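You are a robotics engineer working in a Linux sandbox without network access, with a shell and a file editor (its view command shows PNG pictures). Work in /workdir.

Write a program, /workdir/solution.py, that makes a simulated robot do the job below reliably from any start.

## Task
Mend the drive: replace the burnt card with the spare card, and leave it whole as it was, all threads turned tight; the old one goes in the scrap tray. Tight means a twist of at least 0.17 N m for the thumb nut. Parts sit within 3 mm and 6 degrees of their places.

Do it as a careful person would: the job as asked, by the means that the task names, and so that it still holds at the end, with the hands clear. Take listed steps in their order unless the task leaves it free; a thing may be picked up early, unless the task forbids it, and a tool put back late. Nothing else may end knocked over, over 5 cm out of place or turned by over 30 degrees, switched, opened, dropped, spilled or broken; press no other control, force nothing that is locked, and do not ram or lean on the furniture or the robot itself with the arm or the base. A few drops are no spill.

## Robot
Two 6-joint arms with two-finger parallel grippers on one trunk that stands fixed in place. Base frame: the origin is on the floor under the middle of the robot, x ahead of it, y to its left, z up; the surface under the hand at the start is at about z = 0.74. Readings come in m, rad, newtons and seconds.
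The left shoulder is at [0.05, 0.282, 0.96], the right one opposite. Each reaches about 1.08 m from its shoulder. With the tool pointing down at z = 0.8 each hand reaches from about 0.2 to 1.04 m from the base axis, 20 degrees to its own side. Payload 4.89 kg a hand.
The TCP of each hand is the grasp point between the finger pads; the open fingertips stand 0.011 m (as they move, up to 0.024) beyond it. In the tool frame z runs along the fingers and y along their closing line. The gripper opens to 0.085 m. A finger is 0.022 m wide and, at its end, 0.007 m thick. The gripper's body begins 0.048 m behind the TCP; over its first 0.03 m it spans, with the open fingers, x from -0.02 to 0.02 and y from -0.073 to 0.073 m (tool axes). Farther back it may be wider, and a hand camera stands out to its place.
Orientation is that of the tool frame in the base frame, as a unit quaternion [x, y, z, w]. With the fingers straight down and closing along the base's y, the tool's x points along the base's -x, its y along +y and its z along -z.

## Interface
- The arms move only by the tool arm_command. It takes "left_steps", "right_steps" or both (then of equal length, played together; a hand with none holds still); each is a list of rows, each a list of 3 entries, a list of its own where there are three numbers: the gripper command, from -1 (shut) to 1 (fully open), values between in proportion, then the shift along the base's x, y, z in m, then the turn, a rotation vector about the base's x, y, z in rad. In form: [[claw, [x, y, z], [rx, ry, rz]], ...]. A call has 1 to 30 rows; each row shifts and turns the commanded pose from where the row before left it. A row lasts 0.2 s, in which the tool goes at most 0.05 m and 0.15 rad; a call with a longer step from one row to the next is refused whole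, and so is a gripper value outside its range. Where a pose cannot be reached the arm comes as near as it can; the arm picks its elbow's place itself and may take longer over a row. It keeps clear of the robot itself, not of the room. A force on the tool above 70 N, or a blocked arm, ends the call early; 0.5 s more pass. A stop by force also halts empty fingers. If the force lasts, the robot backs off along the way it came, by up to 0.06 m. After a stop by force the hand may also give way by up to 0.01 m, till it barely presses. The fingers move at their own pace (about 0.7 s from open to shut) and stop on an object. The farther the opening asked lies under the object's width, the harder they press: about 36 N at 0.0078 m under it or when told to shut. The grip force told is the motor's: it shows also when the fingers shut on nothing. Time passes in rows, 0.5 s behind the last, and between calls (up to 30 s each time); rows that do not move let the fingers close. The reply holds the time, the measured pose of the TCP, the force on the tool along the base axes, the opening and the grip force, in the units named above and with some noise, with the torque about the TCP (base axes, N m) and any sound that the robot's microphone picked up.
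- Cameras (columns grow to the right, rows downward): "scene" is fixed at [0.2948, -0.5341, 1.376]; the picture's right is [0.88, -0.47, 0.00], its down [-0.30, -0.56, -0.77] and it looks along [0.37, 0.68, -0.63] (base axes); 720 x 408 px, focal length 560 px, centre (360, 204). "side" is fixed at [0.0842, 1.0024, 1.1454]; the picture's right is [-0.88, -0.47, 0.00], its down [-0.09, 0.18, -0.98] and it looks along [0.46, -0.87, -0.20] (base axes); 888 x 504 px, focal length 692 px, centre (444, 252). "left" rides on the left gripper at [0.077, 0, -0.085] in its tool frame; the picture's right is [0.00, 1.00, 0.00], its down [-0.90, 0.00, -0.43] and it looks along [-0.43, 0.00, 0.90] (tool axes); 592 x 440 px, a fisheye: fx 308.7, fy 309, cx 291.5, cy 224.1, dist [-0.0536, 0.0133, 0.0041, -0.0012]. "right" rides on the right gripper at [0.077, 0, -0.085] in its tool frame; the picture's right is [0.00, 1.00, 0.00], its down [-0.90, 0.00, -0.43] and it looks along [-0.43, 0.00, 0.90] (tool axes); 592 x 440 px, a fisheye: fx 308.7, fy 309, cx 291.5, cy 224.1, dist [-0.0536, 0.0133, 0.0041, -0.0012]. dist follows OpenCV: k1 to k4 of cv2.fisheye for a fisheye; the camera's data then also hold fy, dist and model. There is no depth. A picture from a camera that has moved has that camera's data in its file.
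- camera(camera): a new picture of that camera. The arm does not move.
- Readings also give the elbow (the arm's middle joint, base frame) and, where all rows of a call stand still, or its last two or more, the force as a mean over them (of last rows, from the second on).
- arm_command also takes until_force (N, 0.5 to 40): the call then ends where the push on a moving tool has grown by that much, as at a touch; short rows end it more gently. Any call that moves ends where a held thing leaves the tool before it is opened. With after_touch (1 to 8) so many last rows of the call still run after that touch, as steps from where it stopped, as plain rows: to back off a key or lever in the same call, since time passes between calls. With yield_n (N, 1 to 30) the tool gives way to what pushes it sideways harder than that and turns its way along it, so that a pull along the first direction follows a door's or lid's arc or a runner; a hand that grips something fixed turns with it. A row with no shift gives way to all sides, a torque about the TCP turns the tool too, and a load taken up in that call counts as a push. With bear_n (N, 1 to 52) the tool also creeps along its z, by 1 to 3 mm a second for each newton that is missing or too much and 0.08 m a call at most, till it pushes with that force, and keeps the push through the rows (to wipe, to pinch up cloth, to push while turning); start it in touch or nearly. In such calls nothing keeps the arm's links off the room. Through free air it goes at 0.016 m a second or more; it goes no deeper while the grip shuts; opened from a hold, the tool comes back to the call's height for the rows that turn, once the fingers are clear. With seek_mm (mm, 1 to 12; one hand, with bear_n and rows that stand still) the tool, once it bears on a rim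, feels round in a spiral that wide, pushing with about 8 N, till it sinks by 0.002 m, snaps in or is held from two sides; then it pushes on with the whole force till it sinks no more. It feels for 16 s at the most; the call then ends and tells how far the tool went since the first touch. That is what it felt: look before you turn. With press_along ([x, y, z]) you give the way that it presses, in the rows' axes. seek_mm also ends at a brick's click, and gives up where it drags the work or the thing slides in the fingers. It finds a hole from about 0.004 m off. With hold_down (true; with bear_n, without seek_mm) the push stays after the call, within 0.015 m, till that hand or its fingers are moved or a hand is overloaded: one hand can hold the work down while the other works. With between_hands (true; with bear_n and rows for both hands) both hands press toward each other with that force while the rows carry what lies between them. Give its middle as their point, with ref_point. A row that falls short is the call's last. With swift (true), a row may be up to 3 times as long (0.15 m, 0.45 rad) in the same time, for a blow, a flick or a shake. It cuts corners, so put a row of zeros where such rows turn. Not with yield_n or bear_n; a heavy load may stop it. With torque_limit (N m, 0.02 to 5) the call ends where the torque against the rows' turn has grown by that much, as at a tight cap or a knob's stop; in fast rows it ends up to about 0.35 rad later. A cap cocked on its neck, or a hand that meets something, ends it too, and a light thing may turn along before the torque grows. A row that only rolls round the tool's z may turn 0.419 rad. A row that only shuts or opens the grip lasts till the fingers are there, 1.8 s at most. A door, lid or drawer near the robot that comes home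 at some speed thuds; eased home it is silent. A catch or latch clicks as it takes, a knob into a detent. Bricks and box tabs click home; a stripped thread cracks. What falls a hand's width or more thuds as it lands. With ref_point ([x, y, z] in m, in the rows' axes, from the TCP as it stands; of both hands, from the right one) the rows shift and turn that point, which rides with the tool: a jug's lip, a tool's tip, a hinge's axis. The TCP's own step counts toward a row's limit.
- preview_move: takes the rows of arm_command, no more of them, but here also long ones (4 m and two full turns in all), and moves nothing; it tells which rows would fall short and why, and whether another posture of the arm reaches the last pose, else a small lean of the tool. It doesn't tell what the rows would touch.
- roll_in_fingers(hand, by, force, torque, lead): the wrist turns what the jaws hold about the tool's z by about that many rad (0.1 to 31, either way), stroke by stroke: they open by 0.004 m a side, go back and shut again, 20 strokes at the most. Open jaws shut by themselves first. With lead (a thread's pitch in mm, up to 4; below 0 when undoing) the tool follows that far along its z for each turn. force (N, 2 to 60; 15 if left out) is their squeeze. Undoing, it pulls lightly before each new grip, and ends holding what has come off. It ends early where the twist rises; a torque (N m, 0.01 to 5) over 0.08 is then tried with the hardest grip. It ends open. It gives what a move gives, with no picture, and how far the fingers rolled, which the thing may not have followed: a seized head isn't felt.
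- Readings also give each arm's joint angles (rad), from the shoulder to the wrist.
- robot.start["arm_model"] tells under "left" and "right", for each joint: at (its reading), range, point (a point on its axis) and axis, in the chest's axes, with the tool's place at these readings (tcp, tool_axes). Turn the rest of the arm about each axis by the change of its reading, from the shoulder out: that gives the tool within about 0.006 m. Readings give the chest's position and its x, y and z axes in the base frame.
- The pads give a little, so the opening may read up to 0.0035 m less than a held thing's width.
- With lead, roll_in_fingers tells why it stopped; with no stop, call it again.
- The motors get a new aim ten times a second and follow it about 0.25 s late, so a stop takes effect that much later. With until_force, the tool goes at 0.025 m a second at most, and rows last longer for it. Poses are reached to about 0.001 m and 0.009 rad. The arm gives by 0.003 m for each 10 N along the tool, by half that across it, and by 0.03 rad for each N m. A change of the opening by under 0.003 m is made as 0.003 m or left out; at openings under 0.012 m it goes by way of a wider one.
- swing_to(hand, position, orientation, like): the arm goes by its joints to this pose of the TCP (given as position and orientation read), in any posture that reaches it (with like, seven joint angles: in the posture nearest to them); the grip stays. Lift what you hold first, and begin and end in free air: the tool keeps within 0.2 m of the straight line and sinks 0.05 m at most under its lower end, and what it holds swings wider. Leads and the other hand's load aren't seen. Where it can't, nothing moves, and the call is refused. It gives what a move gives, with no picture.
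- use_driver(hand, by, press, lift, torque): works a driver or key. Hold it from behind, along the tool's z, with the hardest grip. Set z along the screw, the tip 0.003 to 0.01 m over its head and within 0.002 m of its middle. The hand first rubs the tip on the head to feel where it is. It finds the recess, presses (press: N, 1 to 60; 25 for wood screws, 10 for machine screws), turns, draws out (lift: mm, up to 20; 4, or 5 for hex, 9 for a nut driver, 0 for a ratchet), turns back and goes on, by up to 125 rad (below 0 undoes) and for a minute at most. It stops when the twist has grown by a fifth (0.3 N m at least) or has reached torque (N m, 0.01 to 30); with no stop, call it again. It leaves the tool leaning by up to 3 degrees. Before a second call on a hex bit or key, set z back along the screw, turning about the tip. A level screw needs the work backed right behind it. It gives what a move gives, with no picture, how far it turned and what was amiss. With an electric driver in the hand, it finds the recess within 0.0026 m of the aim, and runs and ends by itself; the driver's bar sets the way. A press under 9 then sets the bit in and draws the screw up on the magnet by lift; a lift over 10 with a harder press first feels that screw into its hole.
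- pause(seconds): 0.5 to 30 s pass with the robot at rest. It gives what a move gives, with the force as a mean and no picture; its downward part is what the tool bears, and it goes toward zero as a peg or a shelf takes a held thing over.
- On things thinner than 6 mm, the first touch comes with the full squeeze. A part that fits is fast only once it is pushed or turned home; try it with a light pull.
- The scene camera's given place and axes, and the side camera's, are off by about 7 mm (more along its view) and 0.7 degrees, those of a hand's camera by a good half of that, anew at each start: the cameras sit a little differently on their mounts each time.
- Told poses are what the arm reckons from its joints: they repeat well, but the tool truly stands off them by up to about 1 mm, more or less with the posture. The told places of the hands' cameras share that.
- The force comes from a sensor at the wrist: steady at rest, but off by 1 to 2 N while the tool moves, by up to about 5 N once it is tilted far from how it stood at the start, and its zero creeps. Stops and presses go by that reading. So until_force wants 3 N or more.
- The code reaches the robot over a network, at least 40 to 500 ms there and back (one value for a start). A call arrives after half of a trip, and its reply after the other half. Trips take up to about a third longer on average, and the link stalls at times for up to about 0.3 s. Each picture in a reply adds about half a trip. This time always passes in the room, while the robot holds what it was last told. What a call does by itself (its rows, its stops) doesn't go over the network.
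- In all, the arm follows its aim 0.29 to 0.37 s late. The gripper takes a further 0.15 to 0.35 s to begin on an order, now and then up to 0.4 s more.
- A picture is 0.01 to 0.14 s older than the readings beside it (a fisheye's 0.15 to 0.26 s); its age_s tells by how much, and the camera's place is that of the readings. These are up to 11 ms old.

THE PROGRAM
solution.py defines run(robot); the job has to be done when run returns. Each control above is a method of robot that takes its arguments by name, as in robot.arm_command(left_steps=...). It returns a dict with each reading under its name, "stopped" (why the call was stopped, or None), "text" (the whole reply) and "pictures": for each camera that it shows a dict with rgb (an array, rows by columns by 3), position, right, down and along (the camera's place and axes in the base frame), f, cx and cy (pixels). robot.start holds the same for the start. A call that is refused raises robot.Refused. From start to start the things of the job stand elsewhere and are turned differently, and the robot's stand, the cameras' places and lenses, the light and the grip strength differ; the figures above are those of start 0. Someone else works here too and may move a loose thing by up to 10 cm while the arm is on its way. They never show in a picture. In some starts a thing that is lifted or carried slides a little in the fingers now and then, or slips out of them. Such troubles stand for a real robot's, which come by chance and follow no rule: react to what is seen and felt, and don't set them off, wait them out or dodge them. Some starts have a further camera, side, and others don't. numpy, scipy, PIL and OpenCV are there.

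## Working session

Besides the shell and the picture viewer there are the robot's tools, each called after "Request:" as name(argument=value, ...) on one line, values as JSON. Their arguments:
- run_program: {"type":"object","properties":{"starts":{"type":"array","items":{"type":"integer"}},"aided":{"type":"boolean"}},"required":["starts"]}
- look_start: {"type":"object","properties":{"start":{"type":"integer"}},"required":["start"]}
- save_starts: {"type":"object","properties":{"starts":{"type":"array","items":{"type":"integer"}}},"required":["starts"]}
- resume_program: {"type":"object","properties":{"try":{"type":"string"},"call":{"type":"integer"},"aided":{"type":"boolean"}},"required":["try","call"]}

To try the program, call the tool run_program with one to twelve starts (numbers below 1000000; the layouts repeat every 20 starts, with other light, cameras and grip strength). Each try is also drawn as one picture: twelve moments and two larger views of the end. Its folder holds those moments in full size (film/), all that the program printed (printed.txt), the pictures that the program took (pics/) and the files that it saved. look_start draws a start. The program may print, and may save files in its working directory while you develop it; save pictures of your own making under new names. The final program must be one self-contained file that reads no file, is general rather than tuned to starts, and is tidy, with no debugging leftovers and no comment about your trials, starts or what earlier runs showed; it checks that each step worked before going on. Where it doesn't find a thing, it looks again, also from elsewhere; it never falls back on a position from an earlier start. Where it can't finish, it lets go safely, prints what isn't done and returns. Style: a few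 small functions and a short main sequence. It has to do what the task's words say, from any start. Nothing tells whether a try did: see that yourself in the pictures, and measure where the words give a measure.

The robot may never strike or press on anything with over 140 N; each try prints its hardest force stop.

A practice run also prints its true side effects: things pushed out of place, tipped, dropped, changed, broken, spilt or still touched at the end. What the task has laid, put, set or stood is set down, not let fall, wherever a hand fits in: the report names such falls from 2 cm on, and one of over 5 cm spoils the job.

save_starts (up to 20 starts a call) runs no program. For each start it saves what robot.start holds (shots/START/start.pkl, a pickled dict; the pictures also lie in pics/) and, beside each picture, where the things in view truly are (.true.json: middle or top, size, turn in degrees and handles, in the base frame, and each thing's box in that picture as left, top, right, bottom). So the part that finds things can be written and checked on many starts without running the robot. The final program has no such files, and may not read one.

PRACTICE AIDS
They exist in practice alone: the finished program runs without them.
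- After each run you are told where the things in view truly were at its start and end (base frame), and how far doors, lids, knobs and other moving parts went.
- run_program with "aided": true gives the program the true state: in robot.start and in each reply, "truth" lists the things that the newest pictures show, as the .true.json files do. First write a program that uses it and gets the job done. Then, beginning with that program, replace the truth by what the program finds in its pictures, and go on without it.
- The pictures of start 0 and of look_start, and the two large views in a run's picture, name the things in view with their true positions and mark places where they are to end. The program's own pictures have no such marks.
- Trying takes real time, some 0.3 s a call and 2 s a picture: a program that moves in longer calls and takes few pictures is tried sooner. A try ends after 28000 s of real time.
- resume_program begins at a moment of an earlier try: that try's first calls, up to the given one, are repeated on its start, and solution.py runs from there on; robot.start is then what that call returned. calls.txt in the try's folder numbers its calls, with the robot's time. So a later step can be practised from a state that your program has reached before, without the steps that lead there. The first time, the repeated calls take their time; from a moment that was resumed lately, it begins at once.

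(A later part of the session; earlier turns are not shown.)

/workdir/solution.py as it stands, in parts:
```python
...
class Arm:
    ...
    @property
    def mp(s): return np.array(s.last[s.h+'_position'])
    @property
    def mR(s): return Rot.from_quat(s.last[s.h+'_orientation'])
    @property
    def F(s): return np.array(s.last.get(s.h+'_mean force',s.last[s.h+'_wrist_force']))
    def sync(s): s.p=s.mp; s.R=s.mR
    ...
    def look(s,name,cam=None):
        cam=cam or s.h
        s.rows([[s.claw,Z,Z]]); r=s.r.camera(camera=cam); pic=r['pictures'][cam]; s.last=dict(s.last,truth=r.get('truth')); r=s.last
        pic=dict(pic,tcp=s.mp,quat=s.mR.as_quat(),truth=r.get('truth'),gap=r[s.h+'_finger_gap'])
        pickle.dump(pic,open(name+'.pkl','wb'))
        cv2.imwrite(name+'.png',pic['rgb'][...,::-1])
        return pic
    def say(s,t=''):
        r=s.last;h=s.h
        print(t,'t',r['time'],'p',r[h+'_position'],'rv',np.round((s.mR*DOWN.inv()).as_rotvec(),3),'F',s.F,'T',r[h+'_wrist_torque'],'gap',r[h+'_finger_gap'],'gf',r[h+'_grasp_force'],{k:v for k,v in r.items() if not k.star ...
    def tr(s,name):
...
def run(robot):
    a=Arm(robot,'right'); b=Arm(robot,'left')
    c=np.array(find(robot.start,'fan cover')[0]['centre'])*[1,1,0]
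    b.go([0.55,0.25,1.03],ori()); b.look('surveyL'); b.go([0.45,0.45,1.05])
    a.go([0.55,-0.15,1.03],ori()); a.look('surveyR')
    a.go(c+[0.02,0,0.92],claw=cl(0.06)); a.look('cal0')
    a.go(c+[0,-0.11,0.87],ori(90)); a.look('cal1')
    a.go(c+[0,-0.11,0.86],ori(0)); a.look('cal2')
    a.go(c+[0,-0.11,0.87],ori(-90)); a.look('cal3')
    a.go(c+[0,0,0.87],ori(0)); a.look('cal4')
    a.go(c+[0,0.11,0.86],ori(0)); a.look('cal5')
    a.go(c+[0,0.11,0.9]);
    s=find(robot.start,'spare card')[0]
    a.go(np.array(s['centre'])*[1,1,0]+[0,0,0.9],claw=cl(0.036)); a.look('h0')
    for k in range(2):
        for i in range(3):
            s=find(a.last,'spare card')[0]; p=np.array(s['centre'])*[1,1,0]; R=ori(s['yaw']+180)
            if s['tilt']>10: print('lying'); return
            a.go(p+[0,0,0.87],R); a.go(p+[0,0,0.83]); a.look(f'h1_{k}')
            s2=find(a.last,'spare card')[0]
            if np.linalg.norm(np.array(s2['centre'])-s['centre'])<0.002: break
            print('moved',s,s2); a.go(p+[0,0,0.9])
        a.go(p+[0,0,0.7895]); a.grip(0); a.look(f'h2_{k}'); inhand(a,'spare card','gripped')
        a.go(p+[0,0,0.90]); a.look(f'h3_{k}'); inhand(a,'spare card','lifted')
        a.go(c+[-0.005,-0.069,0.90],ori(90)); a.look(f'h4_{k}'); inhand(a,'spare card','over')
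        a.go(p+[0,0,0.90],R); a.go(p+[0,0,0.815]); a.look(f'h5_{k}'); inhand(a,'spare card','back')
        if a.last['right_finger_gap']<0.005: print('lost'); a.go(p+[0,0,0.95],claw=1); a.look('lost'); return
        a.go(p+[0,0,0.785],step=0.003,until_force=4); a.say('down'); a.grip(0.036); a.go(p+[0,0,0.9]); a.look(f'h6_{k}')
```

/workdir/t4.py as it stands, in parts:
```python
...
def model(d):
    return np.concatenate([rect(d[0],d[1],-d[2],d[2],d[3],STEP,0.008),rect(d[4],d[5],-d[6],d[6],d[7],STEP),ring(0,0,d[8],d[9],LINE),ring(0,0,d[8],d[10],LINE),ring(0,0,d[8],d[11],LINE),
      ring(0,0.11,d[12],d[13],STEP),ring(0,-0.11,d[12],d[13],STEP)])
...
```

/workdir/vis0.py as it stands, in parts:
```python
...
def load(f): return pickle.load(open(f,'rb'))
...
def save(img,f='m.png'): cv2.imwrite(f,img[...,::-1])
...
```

View /workdir/m.png

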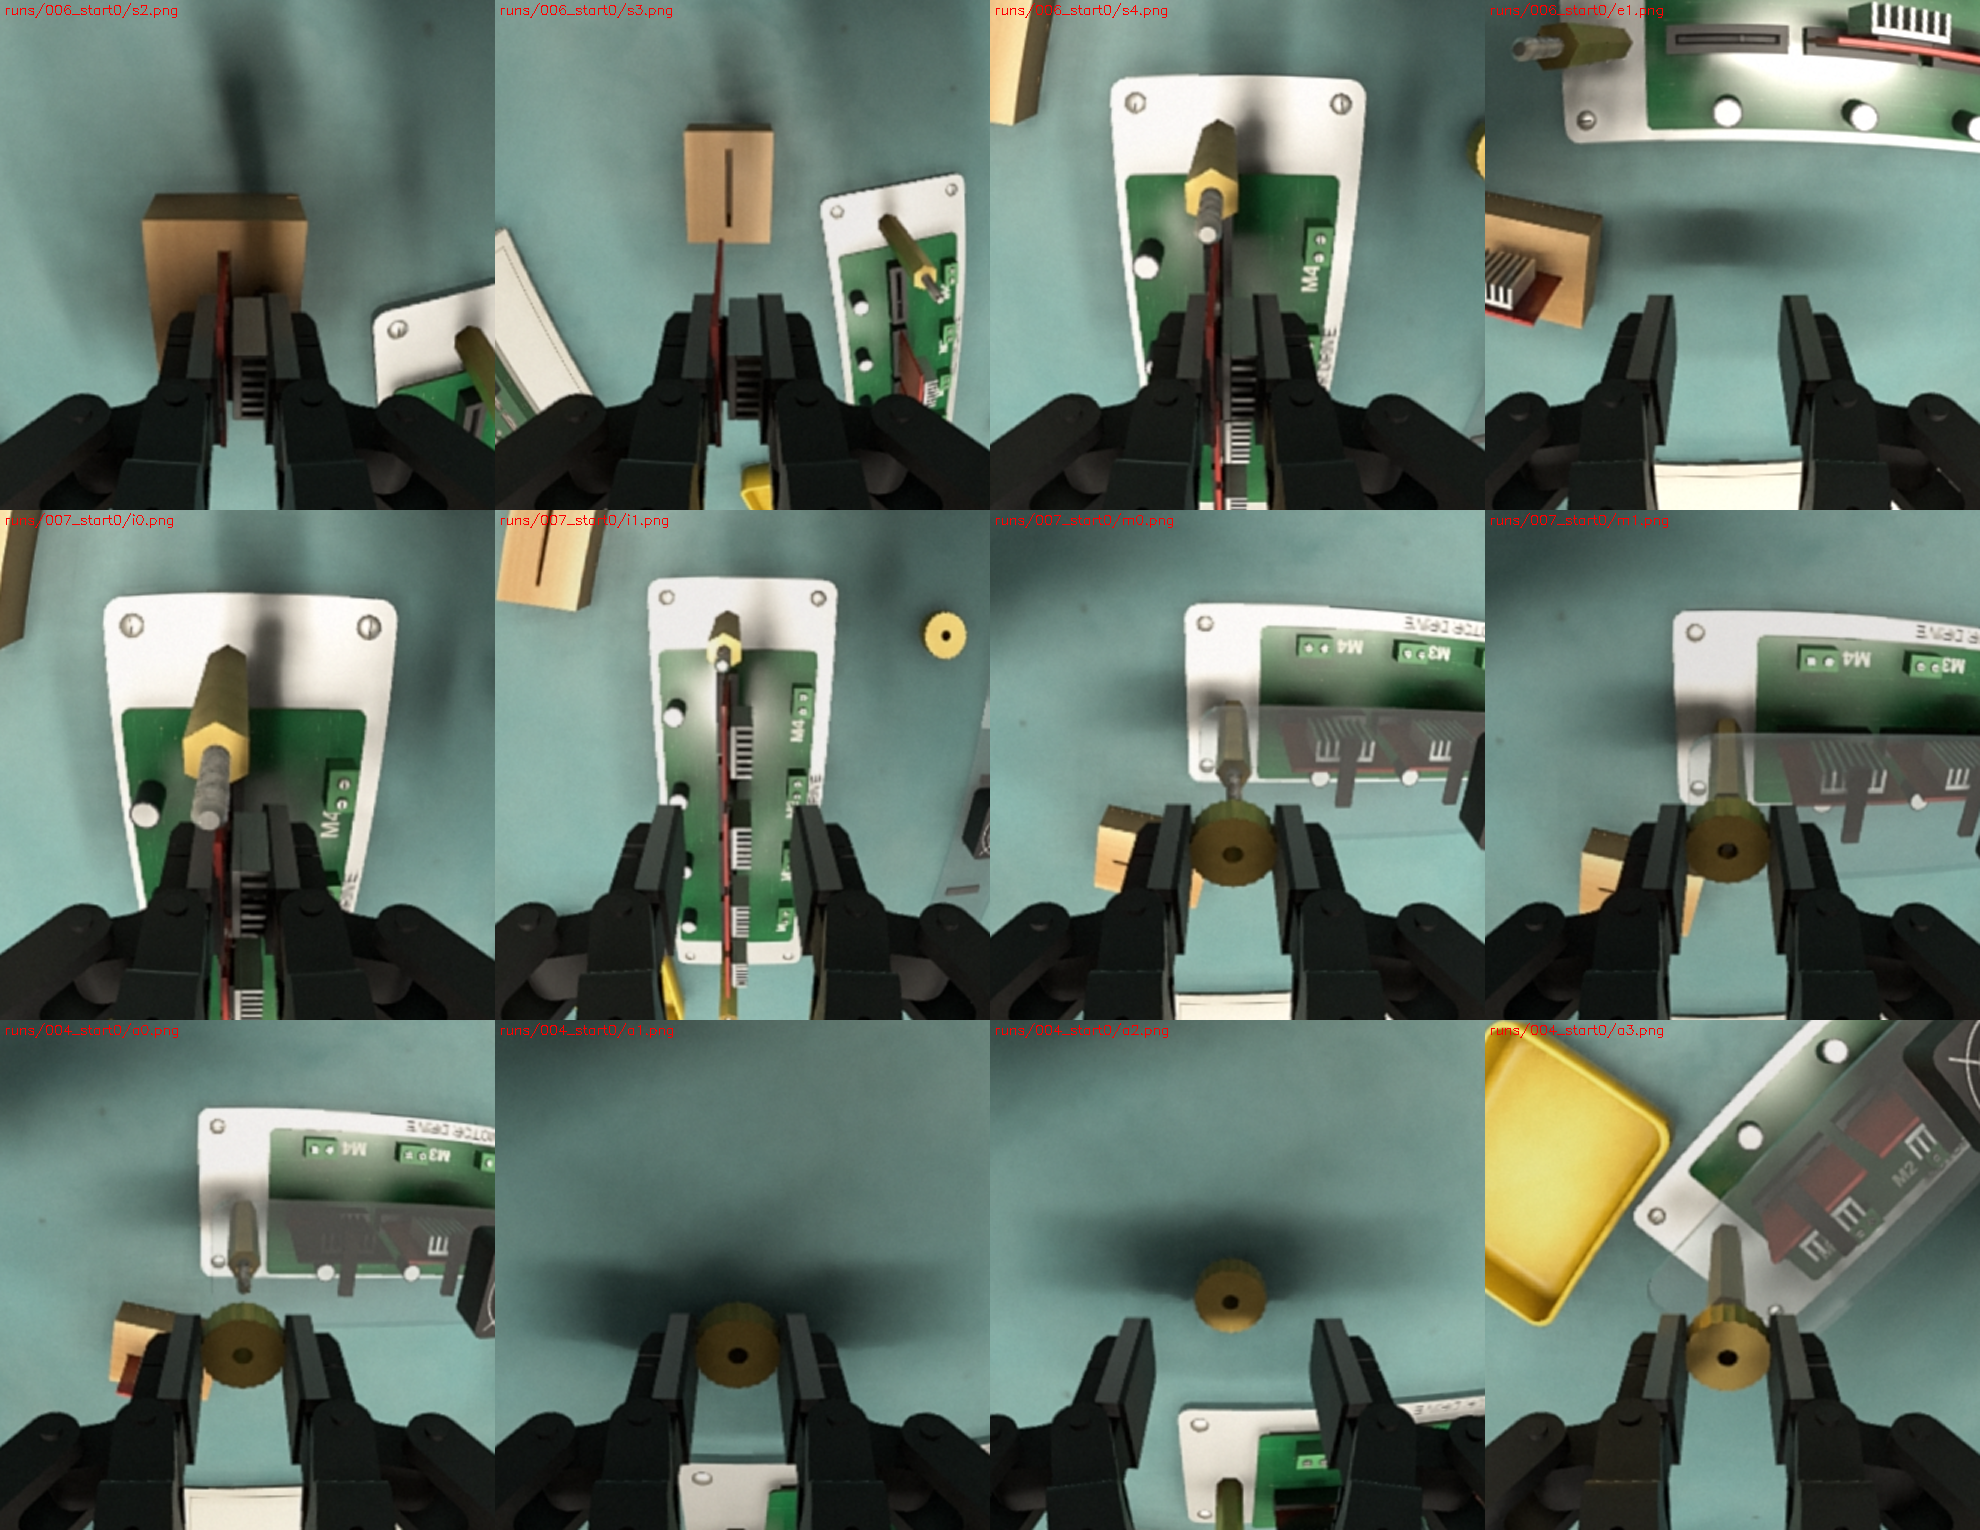

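```bash
cd /workdir && cat > t8.py <<'EOF'
from vis0 import *
def ramp(x,a,b): return np.clip((x-a)/(b-a),0,1)
def classes(rgb):
    l=np.log(cv2.GaussianBlur(rgb,(0,0),1).astype('f4')+8)
    a,b,v=l[...,0]-l[...,1],l[...,2]-l[...,1],l[...,1]
    roi=(slice(20,260),slice(100,490))
    a0,b0,v0=[np.median(c[roi]) for c in (a,b,v)]
    a,b,v=a-a0,b-b0,v-v0
    table=ramp(np.hypot(a,b),0.2,0.12)*ramp(v,-1.3,-1.0)
    warm=ramp(a-b,0.4,0.6)
    green=ramp(b,-0.15,-0.3)*ramp(a,0.2,0.1)
    return table,warm,green,(a0,b0,v0)
ims=[]
for s in range(20):
    p=load(f'shots/{s}/start.pkl')['pictures']['right' if s%2 else 'left']
    t,w,g,r=classes(p['rgb']); print(s,np.round(r,2))
    ims.append(cv2.resize(np.hstack([p['rgb'],(np.dstack([w,g,t])*255).astype('u1')]),None,fx=0.5,fy=0.5,interpolation=cv2.INTER_AREA))
save(np.vstack([np.hstack(ims[i:i+3]+[ims[0]*0]*(3-len(ims[i:i+3]))) for i in range(0,20,3)]))
EOF
python3 t8.py
```

```text
0 [-0.21 -0.05  5.27]
1 [-0.2  -0.02  5.4 ]
2 [-0.2  -0.05  5.51]
3 [-0.23 -0.02  5.26]
4 [-0.18 -0.04  5.41]
5 [-0.18 -0.04  5.19]
6 [-0.22 -0.03  5.25]
7 [-0.2  -0.06  5.25]
8 [-0.22 -0.08  5.33]
9 [-0.18 -0.09  4.9 ]
10 [-0.23  0.    5.43]
11 [-0.23 -0.01  5.51]
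12 [-0.28  0.    4.99]
13 [-0.22  0.01  5.22]
14 [-0.14 -0.07  5.41]
15 [-0.24 -0.01  5.39]
16 [-0.18 -0.07  5.38]
17 [-0.2  -0.03  5.17]
18 [-0.23 -0.02  5.2 ]
19 [-0.19 -0.02  5.26]
```

View /workdir/m.png

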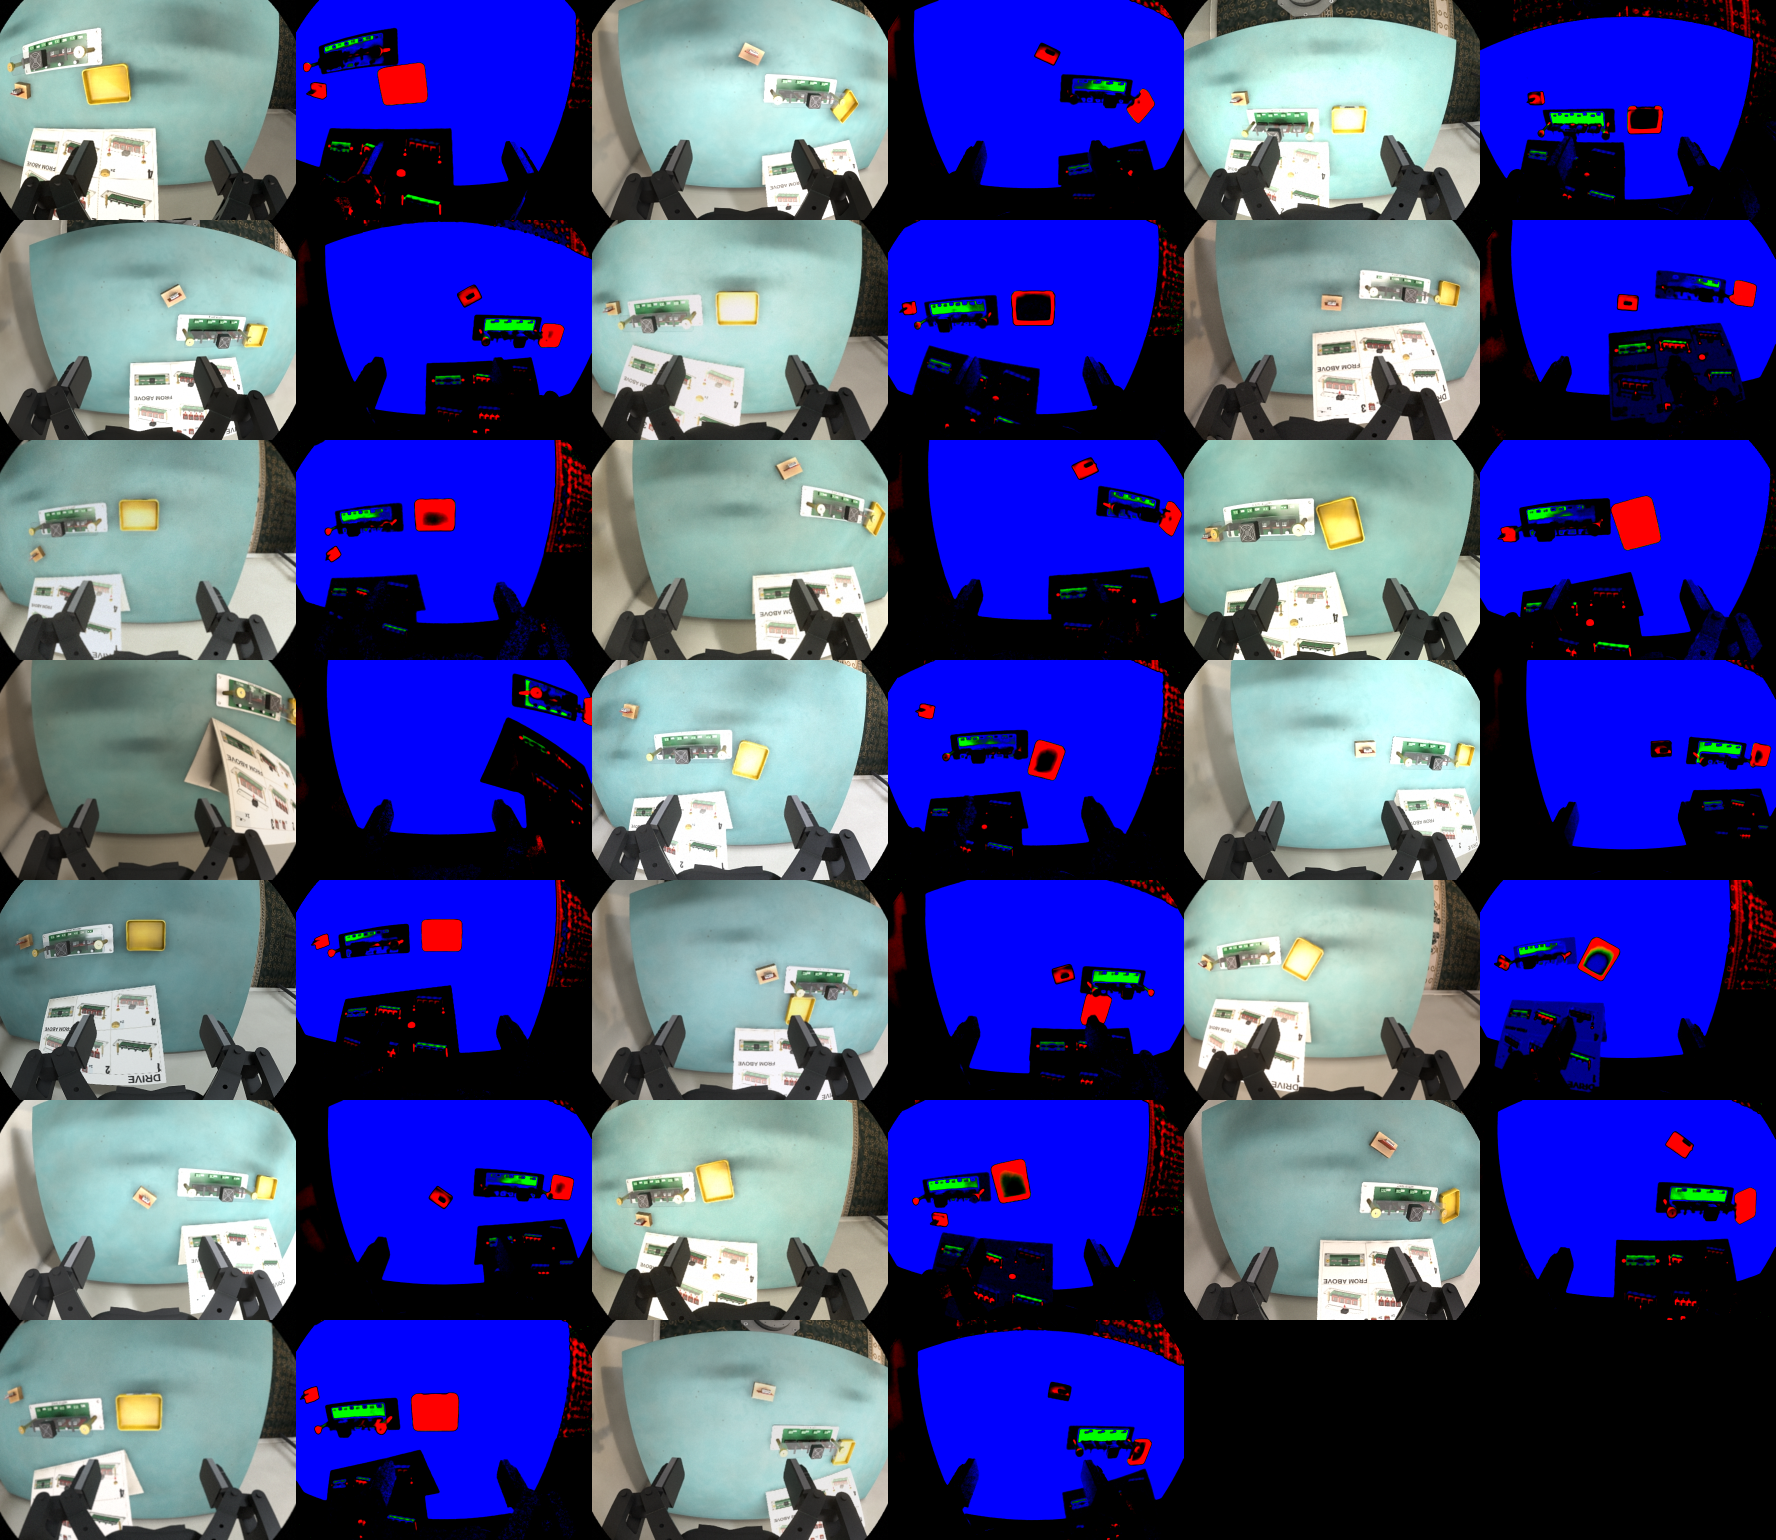

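```bash
cd /workdir && cat > core.py <<'EOF'
import cv2
import numpy as np
from numpy.linalg import inv, norm
from scipy.ndimage import gaussian_filter1d
from scipy.optimize import least_squares
from scipy.spatial.transform import Rotation


class Failed(Exception):
    """A step cannot be finished."""


class Missed(Failed):
    """A part is not, or no longer, properly in the fingers."""


# ---------------------------------------------------------------- frames

def pose_of(position, rotation):
    pose = np.eye(4)
    pose[:3, :3], pose[:3, 3] = rotation, position
    return pose


def frame(x=0.0, y=0.0, z=0.0, yaw=0.0, roll=0.0, pitch=0.0):
    return pose_of([x, y, z], Rotation.from_euler("ZXY", [yaw, roll, pitch]).as_matrix())


def apply(pose, points):
    return points @ pose[:3, :3].T + pose[:3, 3]


def yaw_of(pose):
    return np.arctan2(pose[1, 0], pose[0, 0])


def difference(start, end):
    return end[:3, 3] - start[:3, 3], Rotation.from_matrix(end[:3, :3] @ start[:3, :3].T).as_rotvec()


def up(pose, height):
    return frame(z=height) @ pose


def at_height(pose, z):
    return up(pose, z - pose[2, 3])


# ---------------------------------------------------------------- shapes

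STEP, RISE, FALL, LINE = range(4)


def stroke(a, b, kind, count):
    a, b = np.array(a, float), np.array(b, float)
    points = a + (np.arange(count)[:, None] + 0.5) / count * (b - a)
    return np.c_[points, np.tile((b - a) / norm(b - a), (count, 1)), np.full(count, kind)]


def outline(x0, x1, y0, y1, z, kind, corner=0.005):
    sides = [((x0 + corner, y0), (x1 - corner, y0)), ((x1, y0 + corner), (x1, y1 - corner)),
             ((x1 - corner, y1), (x0 + corner, y1)), ((x0, y1 - corner), (x0, y0 + corner))]
    return np.vstack([stroke((*a, z), (*b, z), kind, int(norm(np.subtract(a, b)) / 0.003)) for a, b in sides])


def circle(y, z, radius, kind, count=32):
    angle = (np.arange(count) + 0.5) * 2 * np.pi / count
    c, s, one = np.cos(angle), np.sin(angle), np.ones(count)
    return np.c_[radius * c, y + radius * s, z * one, -s, c, 0 * one, kind * one]


def grille(z):
    return np.vstack([circle(0, z, radius, LINE) for radius in (0.01733, 0.01333, 0.00933)])


TABLE = 0.74
FINGERTIP = 0.024
STUDS = (-0.11, 0.11)
SLOTS = (-0.069, -0.023, 0.023, 0.069)
BASE = np.vstack([outline(-0.0522, 0.0383, -0.1322, 0.1322, 0.0047, RISE, 0.008),
                  outline(-0.0429, 0.0331, -0.0981, 0.0981, 0.0105, FALL)])
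DRIVE = np.vstack([BASE, grille(0.0934)] + [circle(y, 0.086, 0.0118, STEP) for y in STUDS])
CARRY = 0.15
PITCH = 0.0008
SWING = 2.15
TIGHT = 0.25


# ---------------------------------------------------------------- seeing

def ramp(value, low, high):
    return np.clip((value - low) / (high - low), 0, 1)


class View:
    def __init__(self, picture, hand_pose, mount):
        self.lens, self.hand_pose, self.camera = picture, hand_pose, hand_pose @ mount
        self.rgb = picture["rgb"].astype(np.float32)
        log = np.log(cv2.GaussianBlur(self.rgb, (0, 0), 1) + 8)
        tone = np.dstack([log[..., 0] - log[..., 1], log[..., 2] - log[..., 1], log[..., 1]])
        red, blue, light = np.moveaxis(tone - np.median(tone[20:260, 100:490], axis=(0, 1)), 2, 0)
        self.maps = {"table": ramp(np.hypot(red, blue), 0.2, 0.12) * ramp(light, -1.3, -1.0)}
        self.maps["thing"] = 1 - self.maps["table"]

    def project(self, points, camera=None):
        camera = self.camera if camera is None else camera
        x, y, z = np.moveaxis((points - camera[:3, 3]) @ camera[:3, :3], -1, 0)
        radius = np.hypot(x, y) + 1e-12
        angle = np.arctan2(radius, z)
        scale = angle * np.polyval([*self.lens["dist"][::-1], 1], angle ** 2) / radius
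        return np.stack([self.lens["cx"] + self.lens["f"] * scale * x, self.lens["cy"] + self.lens["fy"] * scale * y], -1)

    def edges(self, model, pose, reach, camera=None):
        points = apply(pose, model[:, :3])
        pixels = self.project(points, camera)
        along = self.project(points + 1e-4 * model[:, 3:6] @ pose[:3, :3].T, camera) - pixels
        along /= norm(along, axis=1, keepdims=True) + 1e-12
        inward = np.c_[along[:, 1], -along[:, 0]]
        offsets = np.arange(-reach - 2, reach + 2.01, 0.25)
        profile = sum(sample(self.rgb, (pixels + k * along)[:, None] + offsets[:, None] * inward[:, None])
                      for k in (-1, 0, 1)) / 3
        slope = 4 * gaussian_filter1d(profile, 2.5, axis=1, order=1)
        ridge = -16 * gaussian_filter1d(profile.mean(2), 3.5, axis=1, order=2)
        response = np.choose(model[:, 6:].astype(int), [norm(slope, axis=2), slope[..., 0], -slope[..., 0], ridge])
        peak = (response >= np.roll(response, 1, 1)) & (response > np.roll(response, -1, 1)) & (abs(offsets) <= reach)
        score = peak * np.clip(response, 0, 25) * np.exp(-0.85 * (offsets / reach) ** 2)
        rows, best = np.arange(len(model)), score.argmax(1).clip(1, len(offsets) - 2)
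        before, top, after = (response[rows, best + k] for k in (-1, 0, 1))
        offset = offsets[best] + 0.25 * np.clip((before - after) / (2 * (before - 2 * top + after) - 1e-9), -1, 1)
        seen = (score[rows, best] > 0) & (top > 2.5)
        return seen, (pixels + offset[:, None] * inward)[seen], inward[seen]


def sample(image, pixels):
    return cv2.remap(image, pixels.astype(np.float32), None, cv2.INTER_CUBIC)


def fit_edges(views, model, place, spread, reaches):
    """place(q) gives the model's pose and the cameras; spread is how far each q may be from zero."""
    q = np.zeros(len(spread))
    for reach in reaches:
        pose, cameras = place(q)
        found = [view.edges(model, pose, reach, camera) for view, camera in zip(views, cameras)]

        def misfit(q):
            pose, cameras = place(q)
            points = apply(pose, model[:, :3])
            return np.concatenate([((view.project(points[seen], camera) - pixels) * inward).sum(1)
                                   for view, camera, (seen, pixels, inward) in zip(views, cameras, found)]
                                  + [0.3 * q / spread])
        result = least_squares(misfit, q, loss="cauchy", f_scale=max(0.3, reach / 5), x_scale=spread, max_nfev=15)
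        q = result.x
    return q, (abs(result.fun[:-len(q)]) < 0.6).sum() / (len(model) * len(views))


def box(half_x, half_y, x=0.0):
    return lambda u, v: (abs(u - x) < half_x) & (abs(v) < half_y)


def disc(radius):
    return lambda u, v: np.hypot(u, v) < radius


def without(outer, inner):
    return lambda u, v: outer(u, v) & ~inner(u, v)


def match(view, centre, span, pattern, yaws, size, cell):
    """Score a pattern of (map, region) at each yaw and each place of a level grid round the centre."""
    half, margin = round(span / cell), round(size / cell)
    grid = np.moveaxis(np.mgrid[-half - margin:half + margin + 1, -half - margin:half + margin + 1, :1][..., 0], 0, -1) * cell + centre
    pixels = view.project(grid)
    maps = {name: sample(view.maps[name], pixels) for name, _ in pattern}
    x, y = np.mgrid[-margin:margin + 1, -margin:margin + 1] * cell
    scores = []
    for yaw in yaws:
        u, v = np.cos(yaw) * x + np.sin(yaw) * y, np.cos(yaw) * y - np.sin(yaw) * x
        shares = [cv2.filter2D(maps[name], -1, region(u, v) / region(u, v).sum()) for name, region in pattern]
        scores.append(np.prod(shares, axis=0)[margin:-margin, margin:-margin])
    return np.array(scores), grid[margin:-margin, margin:-margin]


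def free_spot(view, wish, half_x, half_y):
    scores, grid = match(view, wish[:3, 3], 0.25, [("table", box(half_x, half_y))], [yaw_of(wish)], 0.16, 0.004)
    cost = np.where(scores[0] > 0.995, norm(grid - wish[:3, 3], axis=2), np.inf)
    if np.isinf(cost.min()):
        raise Failed("there is no free place on the table")
    return pose_of(grid[np.unravel_index(cost.argmin(), cost.shape)], wish[:3, :3])


# ---------------------------------------------------------------- moving

class Hand:
    def __init__(self, robot, name):
        self.robot, self.name, self.reply, self.claw, self.width = robot, name, robot.start, 1.0, 0.0
        picture = robot.start["pictures"][name]
        axes = np.transpose([picture["right"], picture["down"], picture["along"]])
        self.mount = inv(self.pose) @ pose_of(picture["position"], axes)
        self.table, self.drive = TABLE, None

    def read(self, key):
        return np.array(self.reply[f"{self.name}_{key}"])

    @property
    def pose(self):
        return pose_of(self.read("position"), Rotation.from_quat(self.read("orientation")).as_matrix() * [-1, 1, -1])

    def play(self, steps, **options):
        rows = [[self.claw, list(map(float, shift)), list(map(float, turn))] for shift, turn in steps]
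        for first in range(0, len(rows), 30):
            self.reply = self.robot.arm_command(**{f"{self.name}_steps": rows[first:first + 30]}, **options)
            if self.read("finger_gap") < self.width - 0.005:
                self.width = 0.0
                raise Missed("a part slipped out of the fingers")
            if self.reply["stopped"]:
                return True
        return False

    def wait(self, rows=1, **options):
        return self.play([(np.zeros(3), np.zeros(3))] * rows, **options)

    def move(self, *targets, step=0.04, **options):
        steps = []
        for start, end in zip((self.pose,) + targets, targets):
            shift, turn = difference(start, end)
            count = max(1, int(np.ceil(max(norm(shift) / step, norm(turn) / 0.14))))
            steps += [(shift / count, turn / count)] * count
        stopped = self.play(steps, **options)
        if stopped and not options:
            raise Failed(f"the {self.name} arm was stopped: {self.reply['stopped']}")
        return stopped

    def settle(self, target):
        for _ in range(5):
            self.move(target)
            shift, turn = difference(self.pose, target)
            if norm(shift) < 0.0004 and norm(turn) < 0.004:
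                break

    def travel(self, target):
        height = self.table + CARRY
        self.move(at_height(self.pose, max(height, self.pose[2, 3])), at_height(target, max(height, target[2, 3])), target)

    def feel(self, distance, force=3, step=0.0015):
        """Go straight up (or down, if negative) till the force is met; tells whether it was."""
        return self.move(up(self.pose, distance), step=step, until_force=force)

    def open(self, gap):
        self.claw, self.width = gap / 0.0425 - 1, 0.0
        self.wait()

    def grip(self, width):
        self.open(0)
        if abs(self.read("finger_gap") - width) > 0.003:
            raise Missed("the fingers did not close on the part")
        self.width = width

    def twist(self, angle, step=0.4, **options):
        count = int(np.ceil(abs(angle) / step))
        axis = self.pose[:3, 2] * angle / count
        return self.play([(axis * PITCH / (2 * np.pi) * (self.width > 0), axis)] * count, **options)

    def look(self):
        self.wait()
        return View(self.robot.camera(camera=self.name)["pictures"][self.name], self.pose, self.mount)

    def retire(self):
        self.travel(frame(0.42, 0.42 if self.name == "left" else -0.42, self.table + 0.28))


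# ---------------------------------------------------------------- finding

def calibrate(hand, rough):
    views = []
    for y, z, yaw in ((0, 0.19, 0), (0.03, 0.16, 1.57), (0.11, 0.13, 0), (-0.03, 0.16, -1.57), (-0.11, 0.13, 0)):
        hand.move(rough @ frame(0, y, z, yaw))
        views.append(hand.look())

    def place(q):
        return rough @ frame(q[0], q[1], 0, q[2]), [view.camera @ frame(*q[3:]) for view in views]
    q, share = fit_edges(views, DRIVE, place, np.array([0.02, 0.02, 0.1] + [0.005] * 3 + [0.01] * 3), (16, 12, 9, 6, 4, 2.5, 1.5))
    note("calibrated", hand.name, np.round(q * 1000, 1), round(share, 2))
    hand.drive, hand.mount = place(q)[0], hand.mount @ frame(*q[3:])
    fan = hand.drive @ frame(z=0.0934 + FINGERTIP)
    hand.open(0)
    hand.travel(up(fan, 0.012))
    if not hand.feel(-0.03):
        raise Failed("the fan is not felt where it was seen")
    error = hand.pose[2, 3] - fan[2, 3]
    note("touch", round(error * 1000, 1), hand.read("wrist_force"))
    hand.table, hand.drive, hand.mount = TABLE + error, up(hand.drive, error), up(hand.mount, error)
    hand.move(up(fan, 0.03))


class Part:
    def __init__(self, name, grip, width, room):
        self.name, self.grip, self.width, self.room = name, grip, width, room


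NUT = Part("thumb nut", frame(z=0.0262), 0.0235, (0.035, 0.04))
COVER = Part("fan cover", frame(z=0.032), 0.040, (0.04, 0.137))
CARD = Part("spare card", frame(x=-0.005, z=0.0455, yaw=np.pi / 2), 0.0116, None)


def take(hand, part, pose):
    hand.open(part.width + 0.016)
    hand.travel(up(pose @ part.grip, 0.03))
    hand.look()
    hand.settle(up(pose @ part.grip, 0.004))
    if hand.feel(-0.004, 8, 0.002):
        raise Missed("the fingers met something")
    hand.grip(part.width)


def park(hand, part, spot):
    hand.travel(up(spot @ part.grip, 0.02))
    hand.look()
    if not hand.feel(-0.03, step=0.002):
        raise Failed("the table is not felt")
    note("parked", part.name, np.round(hand.pose[2, 3] - spot[2, 3] - part.grip[2, 3], 4), hand.read("wrist_force"))
    hand.move(hand.pose)
    hand.open(part.width + 0.016)
    hand.move(up(hand.pose, 0.05))
    hand.look()


def choose_spot(hand, part, x, y):
    wish = hand.drive @ frame(x, y)
    hand.travel(up(wish, 0.25))
    return free_spot(hand.look(), wish, *part.room)


def unscrew(hand, seat):
    take(hand, NUT, seat @ frame(yaw=-SWING))
    turned = 0
    while turned < 70:
        hand.twist(2 * SWING)
        turned += 2 * SWING
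        if turned > 30 and not hand.feel(0.005, 6):
            note("nut off after", turned)
            return
        hand.open(NUT.width + 0.012)
        hand.twist(-2 * SWING)
        hand.settle(up(seat, turned * PITCH / (2 * np.pi)) @ frame(yaw=-SWING) @ NUT.grip)
        hand.grip(NUT.width)
    raise Failed("a nut does not come off")


def screw(hand, seat):
    turned = 0
    while turned < 70:
        start = yaw_of(inv(seat) @ hand.pose)
        stopped = hand.twist(-SWING - start, torque_limit=0.1)
        turned += start - yaw_of(inv(seat) @ hand.pose)
        height = hand.pose[2, 3] - (seat @ NUT.grip)[2, 3]
        note("stroke", round(turned, 1), round(height * 1000, 1), hand.read("wrist_force"), hand.read("wrist_torque"), stopped)
        hand.open(NUT.width + 0.012)
        hand.twist(SWING - yaw_of(inv(seat) @ hand.pose))
        hand.settle(up(seat, max(0, 38 - turned) * PITCH / (2 * np.pi)) @ frame(yaw=SWING) @ NUT.grip)
        hand.grip(NUT.width)
        if stopped:
            rest = hand.read("wrist_torque")[2]
            stopped = hand.twist(-0.9, 0.03, torque_limit=TIGHT)
            note("tight", stopped, rest, hand.read("wrist_torque"), yaw_of(inv(seat) @ hand.pose) - SWING)
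            if stopped:
                hand.open(NUT.width + 0.016)
                hand.move(up(hand.pose, 0.04))
                return
    raise Failed("a nut does not get tight")


def fetch(hand, part, near):
    for attempt in range(4):
        hand.open(part.width + 0.016)
        hand.travel(at_height(near @ part.grip, hand.table + 0.2))
        near = find(hand.look(), part, near)
        hand.travel(up(near @ part.grip, 0.045))
        pose = find(hand.look(), part, near)
        if norm(difference(pose, near)[0]) > 0.004:
            note("MOVED", part.name)
            near = pose
            continue
        take(hand, part, pose)
        hand.look()
        hand.move(up(hand.pose, 0.03))
        hand.look()
        return
    raise Failed("cannot take the " + part.name)


def insert(hand, part, seat, lead_in, depth, force):
    """lead_in: height over the seat at which the part meets its guide; depth: height that counts as entered."""
    hand.travel(up(seat @ part.grip, lead_in + 0.012))
    held = in_hand(hand.look(), part)
    hand.settle(up(seat @ inv(held), lead_in + 0.003))
    hand.feel(-lead_in - 0.008, 4)
    height = (hand.pose @ held)[2, 3] - seat[2, 3]
    note("insert", part.name, round(height * 1000, 1), hand.read("wrist_force"), hand.read("wrist_torque"))
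    if height > depth:
        hand.wait(3, bear_n=8, seek_mm=4)
        height = (hand.pose @ held)[2, 3] - seat[2, 3]
        note("SEEK", round(height * 1000, 1), hand.reply["stopped"], hand.reply["text"][-300:])
        if height > depth:
            raise Failed("the " + part.name + " does not go in")
    if force:
        hand.feel(-0.012, force, 0.001)
        note("pushed", round(((hand.pose @ held)[2, 3] - seat[2, 3]) * 1000, 1), hand.read("wrist_force"), hand.reply.get("heard"))
    hand.look()


def scrap(hand):
    hand.travel(hand.drive @ frame(-0.02, 0, 0.17))
    slot = find_burnt(hand.look(), hand.drive)
    hand.travel(frame(0.58, 0.2, hand.table + 0.28))
    tray = find_tray(hand.look())
    take(hand, CARD, hand.drive @ frame(0, slot, 0.0147))
    hand.look()
    hand.move(up(hand.pose, 0.015), step=0.003)
    hand.travel(up(tray, CARRY))
    tray = find_tray(hand.look())
    card = tray @ frame(0, -0.02, 0.005) @ frame(roll=-0.5) @ frame(yaw=-np.pi / 2)
    hand.travel(up(card @ CARD.grip, 0.015))
    hand.look()
    if not hand.feel(-0.03, step=0.002):
        raise Failed("the tray is not felt")
    note("in tray", np.round(hand.pose[2, 3] - (card @ CARD.grip)[2, 3], 4), hand.read("wrist_force"))
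    hand.move(hand.pose)
    hand.open(0.022)
    hand.move(hand.pose @ frame(z=0.04), step=0.008)
    hand.travel(up(tray, CARRY))
    hand.look()
    return slot


def mend(left, right):
    for hand, other in ((left, right), (right, left)):
        other.retire()
        hand.travel(frame(0.56, 0, TABLE + 0.29))
        calibrate(hand, find_drive(hand.look()))
    drive = right.drive
    nuts = []
    for y in STUDS:
        nuts.append(choose_spot(right, NUT, -0.1, y))
        unscrew(right, drive @ frame(0, y, 0.0735))
        right.move(up(right.pose, 0.025))
        park(right, NUT, nuts[-1] @ frame(yaw=np.pi / 2))
    cover = choose_spot(right, COVER, -0.17, 0)
    take(right, COVER, drive @ frame(z=0.066))
    right.look()
    right.move(up(right.pose, 0.03), step=0.006)
    park(right, COVER, cover)
    right.retire()
    slot = scrap(left)
    left.retire()
    right.travel(frame(0.55, -0.18, right.table + 0.28))
    fetch(right, CARD, find(right.look(), CARD, frame(0.6, -0.18, right.table)))
    insert(right, CARD, drive @ frame(0, slot, 0.0147), 0.0045, 0.0035, 14)
    right.open(0.028)
    right.move(up(right.pose, 0.045))
    right.look()
    right.open(0)
    top = drive @ frame(0, slot, 0.0662 + FINGERTIP, np.pi / 2)
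    right.move(up(top, 0.006))
    right.feel(-0.012, 12, 0.001)
    note("card top", round((right.pose[2, 3] - top[2, 3]) * 1000, 1), right.read("wrist_force"), right.reply.get("heard"))
    fetch(right, COVER, cover)
    insert(right, COVER, drive @ frame(z=0.066), 0.0205, 0.002, 0)
    right.open(0.056)
    for y, spot in zip(STUDS, nuts):
        fetch(right, NUT, spot)
        seat = drive @ frame(0, y, 0.0735)
        insert(right, NUT, seat, 0.0175, 0.008, 0)
        screw(right, seat)
    right.travel(drive @ frame(z=0.19))
    right.look()
    right.retire()


def run(robot):
    left, right = Hand(robot, "left"), Hand(robot, "right")
    try:
        mend(left, right)
    except Failed as reason:
        print("Not done:", reason)
EOF
cat > dev1.py <<'EOF'

# ---- development harness
import pickle, sys, traceback
np.set_printoptions(suppress=True, linewidth=200)
LOG = open('log.txt', 'w'); STATE = {'n': 0, 'truth': [], 't': 0}
def note(*a):
    print(round(STATE['t']), *a, file=LOG, flush=True)
def things(name, truth=None):
    return [t for t in (truth or STATE['truth']) if t['name'] == name and 'centre' in t]
_look = Hand.look
def look(self):
    self.wait()
    r = self.robot.camera(camera=self.name); pic = r['pictures'][self.name]
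    v = View(pic, self.pose, self.mount); STATE['truth'] = v.truth = r.get('truth') or []
    tag = '%02d_%s_%s' % (STATE['n'], self.name[0], sys._getframe(1).f_code.co_name); STATE['n'] += 1
    pickle.dump(dict(pic=pic, pose=self.pose, mount=self.mount, truth=v.truth, drive=self.drive, gap=float(self.read('finger_gap')), width=self.width), open(tag + '.pkl', 'wb'))
    msg = ''
    if self.width:
        near = sorted([t for t in v.truth if 'centre' in t and t['name'] in ('thumb nut', 'fan cover', 'spare card', 'burnt card') and abs(t['size'][1] - self.width) < 0.013 and (t['name'] != 'thumb nut' or self.width > 0.02)], key=lambda t: norm(np.array(t['centre']) - self.pose[:3, 3]))
        if near: msg = (near[0]['name'], np.round(apply(inv(self.pose), np.array(near[0]['centre'])) * 1000, 1).tolist(), near[0]['tilt'])
    note('look', tag, msg)
    return v
Hand.look = look
_play = Hand.play
def play(self, steps, **o):
    try:
        return _play(self, steps, **o)
    finally:
        STATE['t'] = self.reply['time']
        if self.reply.get('heard'): note('heard', self.reply['heard'])
        if self.reply['stopped'] and not o: note('STOPPED', self.reply['stopped'])
Hand.play = play
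def find_drive(view):
    c = things('fan cover')[0]['centre']; return frame(c[0] + 0.003, c[1] - 0.003, TABLE)
def find_tray(view):
    t = things('scrap tray')
    if t: STATE['tray'] = t[0]['centre']
    c = STATE['tray']; return frame(c[0], c[1], TABLE)
def find_burnt(view, drive):
    return min(SLOTS, key=lambda y: abs(drive[1, 3] + y - things('burnt card')[0]['centre'][1]))
def true_pose(t, part):
    c = t['centre']; yaw = np.radians(t['yaw'] + 90)
    if part is NUT: return frame(c[0], c[1], c[2] - 0.0064, 0)
    if part is COVER: return frame(c[0], c[1], c[2] - 0.0137, (yaw + np.pi / 2) % np.pi - np.pi / 2)
    return frame(c[0], c[1], c[2] - 0.0257, yaw) @ frame(x=0.005)
def find(view, part, near):
    t = min(things(part.name), key=lambda t: norm(np.array(t['centre']) - near[:3, 3]))
    if t['tilt'] > 10: raise Failed('lying ' + str(t))
    return at_height(true_pose(t, part), STATE['right'].table + (0.004 if part is CARD else 0))
def in_hand(view, part):
    t = min(things(part.name), key=lambda t: norm(np.array(t['centre']) - view.hand_pose[:3, 3]))
    held = inv(part.grip); seen = inv(view.hand_pose) @ true_pose(t, part)
    if abs(seen[2, 3] - held[2, 3]) > 0.0015: note('SLID', np.round(seen[:3, 3] - held[:3, 3], 4), t); held[2, 3] = seen[2, 3]
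    if abs(seen[0, 3] - held[0, 3]) > 0.0012: held[0, 3] = seen[0, 3]
    return held
def run(robot):
    left, right = Hand(robot, "left"), Hand(robot, "right"); STATE['right'] = right
    try:
        mend(left, right); print('done', STATE['t'])
    except Exception as e:
        note(traceback.format_exc()); print('Not done:', repr(e)[:200], STATE['t'])
        for h in (left, right):
            h.width = 0
            if h.pose[2, 3] < 1.0:
                h.wait(5); h.look(); h.move(at_height(h.pose, 0.95)); h.look()
                note([t for t in STATE['truth'] if t['name'] in ('thumb nut', 'fan cover', 'spare card', 'burnt card')])
EOF
cat core.py dev1.py > solution.py
cat > t9.py <<'EOF'
from core import *
import pickle,time
np.set_printoptions(suppress=True,linewidth=200)
def V(f):
    p=pickle.load(open(f,'rb')); H=pose_of(p['tcp'],Rotation.from_quat(p['quat']).as_matrix()*[-1,1,-1])
    return p,H
rng=np.random.default_rng(0)
for s in (1,2,3,5,7,9,12,13,15,16,17,19):
    p,H=V(f'runs/010_start{s}/surveyR.pkl'); mount=inv(H)@pose_of(p['position'],np.transpose([p['right'],p['down'],p['along']]))
    views=[View(*V(f'runs/010_start{s}/cal{i}.pkl'),mount) for i in (0,1,2,3,5)]
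    c=[t for t in p['truth'] if t['name']=='fan cover'][0]['centre']
    for k in range(2):
        rough=frame(c[0]+rng.normal()*0.005,c[1]+rng.normal()*0.005,0.74,rng.normal()*0.03); t0=time.time()
        def place(q): return rough @ frame(q[0], q[1], 0, q[2]), [view.camera @ frame(*q[3:]) for view in views]
        q, share = fit_edges(views, DRIVE, place, np.array([0.02, 0.02, 0.1] + [0.005] * 3 + [0.01] * 3), (16, 12, 9, 6, 4, 2.5, 1.5))
        P=place(q)[0]; print(s,np.round(q*1000,1),round(share,2),np.round(1000*(P[:2,3]-c[:2]),1),round(yaw_of(P)*1000,1),round(time.time()-t0,1))
EOF
python3 t9.py
```

```text
1 [ -0.4   0.5 -18.8  -3.6  -0.2  -1.2  -2.6   3.5   4.7] 0.74 [ 0.2 -0.1] 0.4 0.6
1 [ -0.3   2.6 -10.5  -3.6  -0.2  -1.2  -2.6   3.5   4.7] 0.74 [ 0.2 -0.1] 0.4 0.5
2 [-6.7 -4.8 21.   1.5  1.   8.4  4.4 -5.8  6.1] 0.69 [-0.2  0.1] -0.1 0.5
2 [ 6.1  3.2 -1.3  1.5  1.   8.4  4.4 -5.8  6.1] 0.69 [-0.2  0.1] -0.1 0.5
3 [11.7  1.3 38.1  1.8  1.1  1.8 -0.5 -0.6 -1.6] 0.75 [ 0.2 -0.3] 0.7 0.5
3 [ 3.8  2.5 10.2  1.8  1.1  1.8 -0.5 -0.6 -1.6] 0.75 [ 0.2 -0.3] 0.7 0.4
5 [-1.7 -5.2  4.3  5.9 -0.4 -7.9 -6.5 -1.8  1.7] 0.76 [0.4 0. ] 0.4 0.5
5 [ -6.4   3.4 -10.1   5.9  -0.4  -7.9  -6.5  -1.8   1.7] 0.76 [0.4 0. ] 0.4 0.5
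7 [-5.5 -0.1 22.5 -1.4 -0.8  1.3 -7.8 -7.6 -4.6] 0.72 [-1.   0.5] 0.2 0.5
7 [ 3.6  2.8 -6.5 -1.4 -0.8  1.3 -7.8 -7.6 -4.6] 0.72 [-1.   0.5] 0.2 0.5
9 [ 5.   1.1  3.8 -1.5 -0.3 -6.6  1.5 -1.2  6.6] 0.72 [-0.1  0. ] -1.0 0.5
9 [ -2.8  -1.  -11.6  -1.5  -0.3  -6.6   1.5  -1.2   6.6] 0.72 [-0.1  0. ] -1.0 0.5
12 [  3.1   0.8 -22.1  -0.8  -0.2   0.1  -2.7   5.4  -2.4] 0.72 [-0.2  0.2] 1.4 0.5
12 [ -7.3   6.8 -44.   -0.8  -0.2   0.1  -2.7   5.4  -2.4] 0.72 [-0.2  0.2] 1.4 0.5
13 [-6.3 -3.8 -7.3  1.8  1.2  1.7 -0.8  4.9 -7. ] 0.73 [0.5 0. ] 0.6 0.5
13 [  1.6  -7.4 -58.2   1.8   1.2   1.7  -0.8   4.9  -7. ] 0.73 [0.5 0. ] 0.6 0.5
15 [ -9.   -6.4 -10.    2.8   2.4   3.1   0.3   2.  -13.7] 0.74 [0.1 0.1] 0.7 0.5
15 [  6.1   0.  -18.9   2.8   2.4   3.1   0.3   2.  -13.7] 0.74 [0.1 0.1] 0.7 0.5
16 [  6.   -1.7 -12.2  -0.1   2.3   3.3   1.4  -5.1   2.5] 0.72 [-0.4  0.4] 0.7 0.5
16 [-4.   6.2 20.5 -0.1  2.3  3.3  1.4 -5.1  2.5] 0.72 [-0.4  0.4] 0.7 0.5
17 [  2.8   5.1 -52.7  -0.1  -5.4   9.5  -5.1  -2.2  -2.7] 0.69 [ 0.3 -0.6] -0.5 0.5
17 [ 2.8 -2.2  7.3 -0.1 -5.4  9.5 -5.1 -2.2 -2.7] 0.69 [ 0.3 -0.6] -0.5 0.5
19 [ -7.4  -7.  -18.7   2.5  -1.   -2.2  -5.9   4.8   1.4] 0.73 [ 0.7 -0.5] 0.3 0.5
19 [ 11.7  -1.  -20.2   2.5  -1.   -2.2  -5.9   4.8   1.4] 0.73 [ 0.7 -0.5] 0.3 0.5
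```

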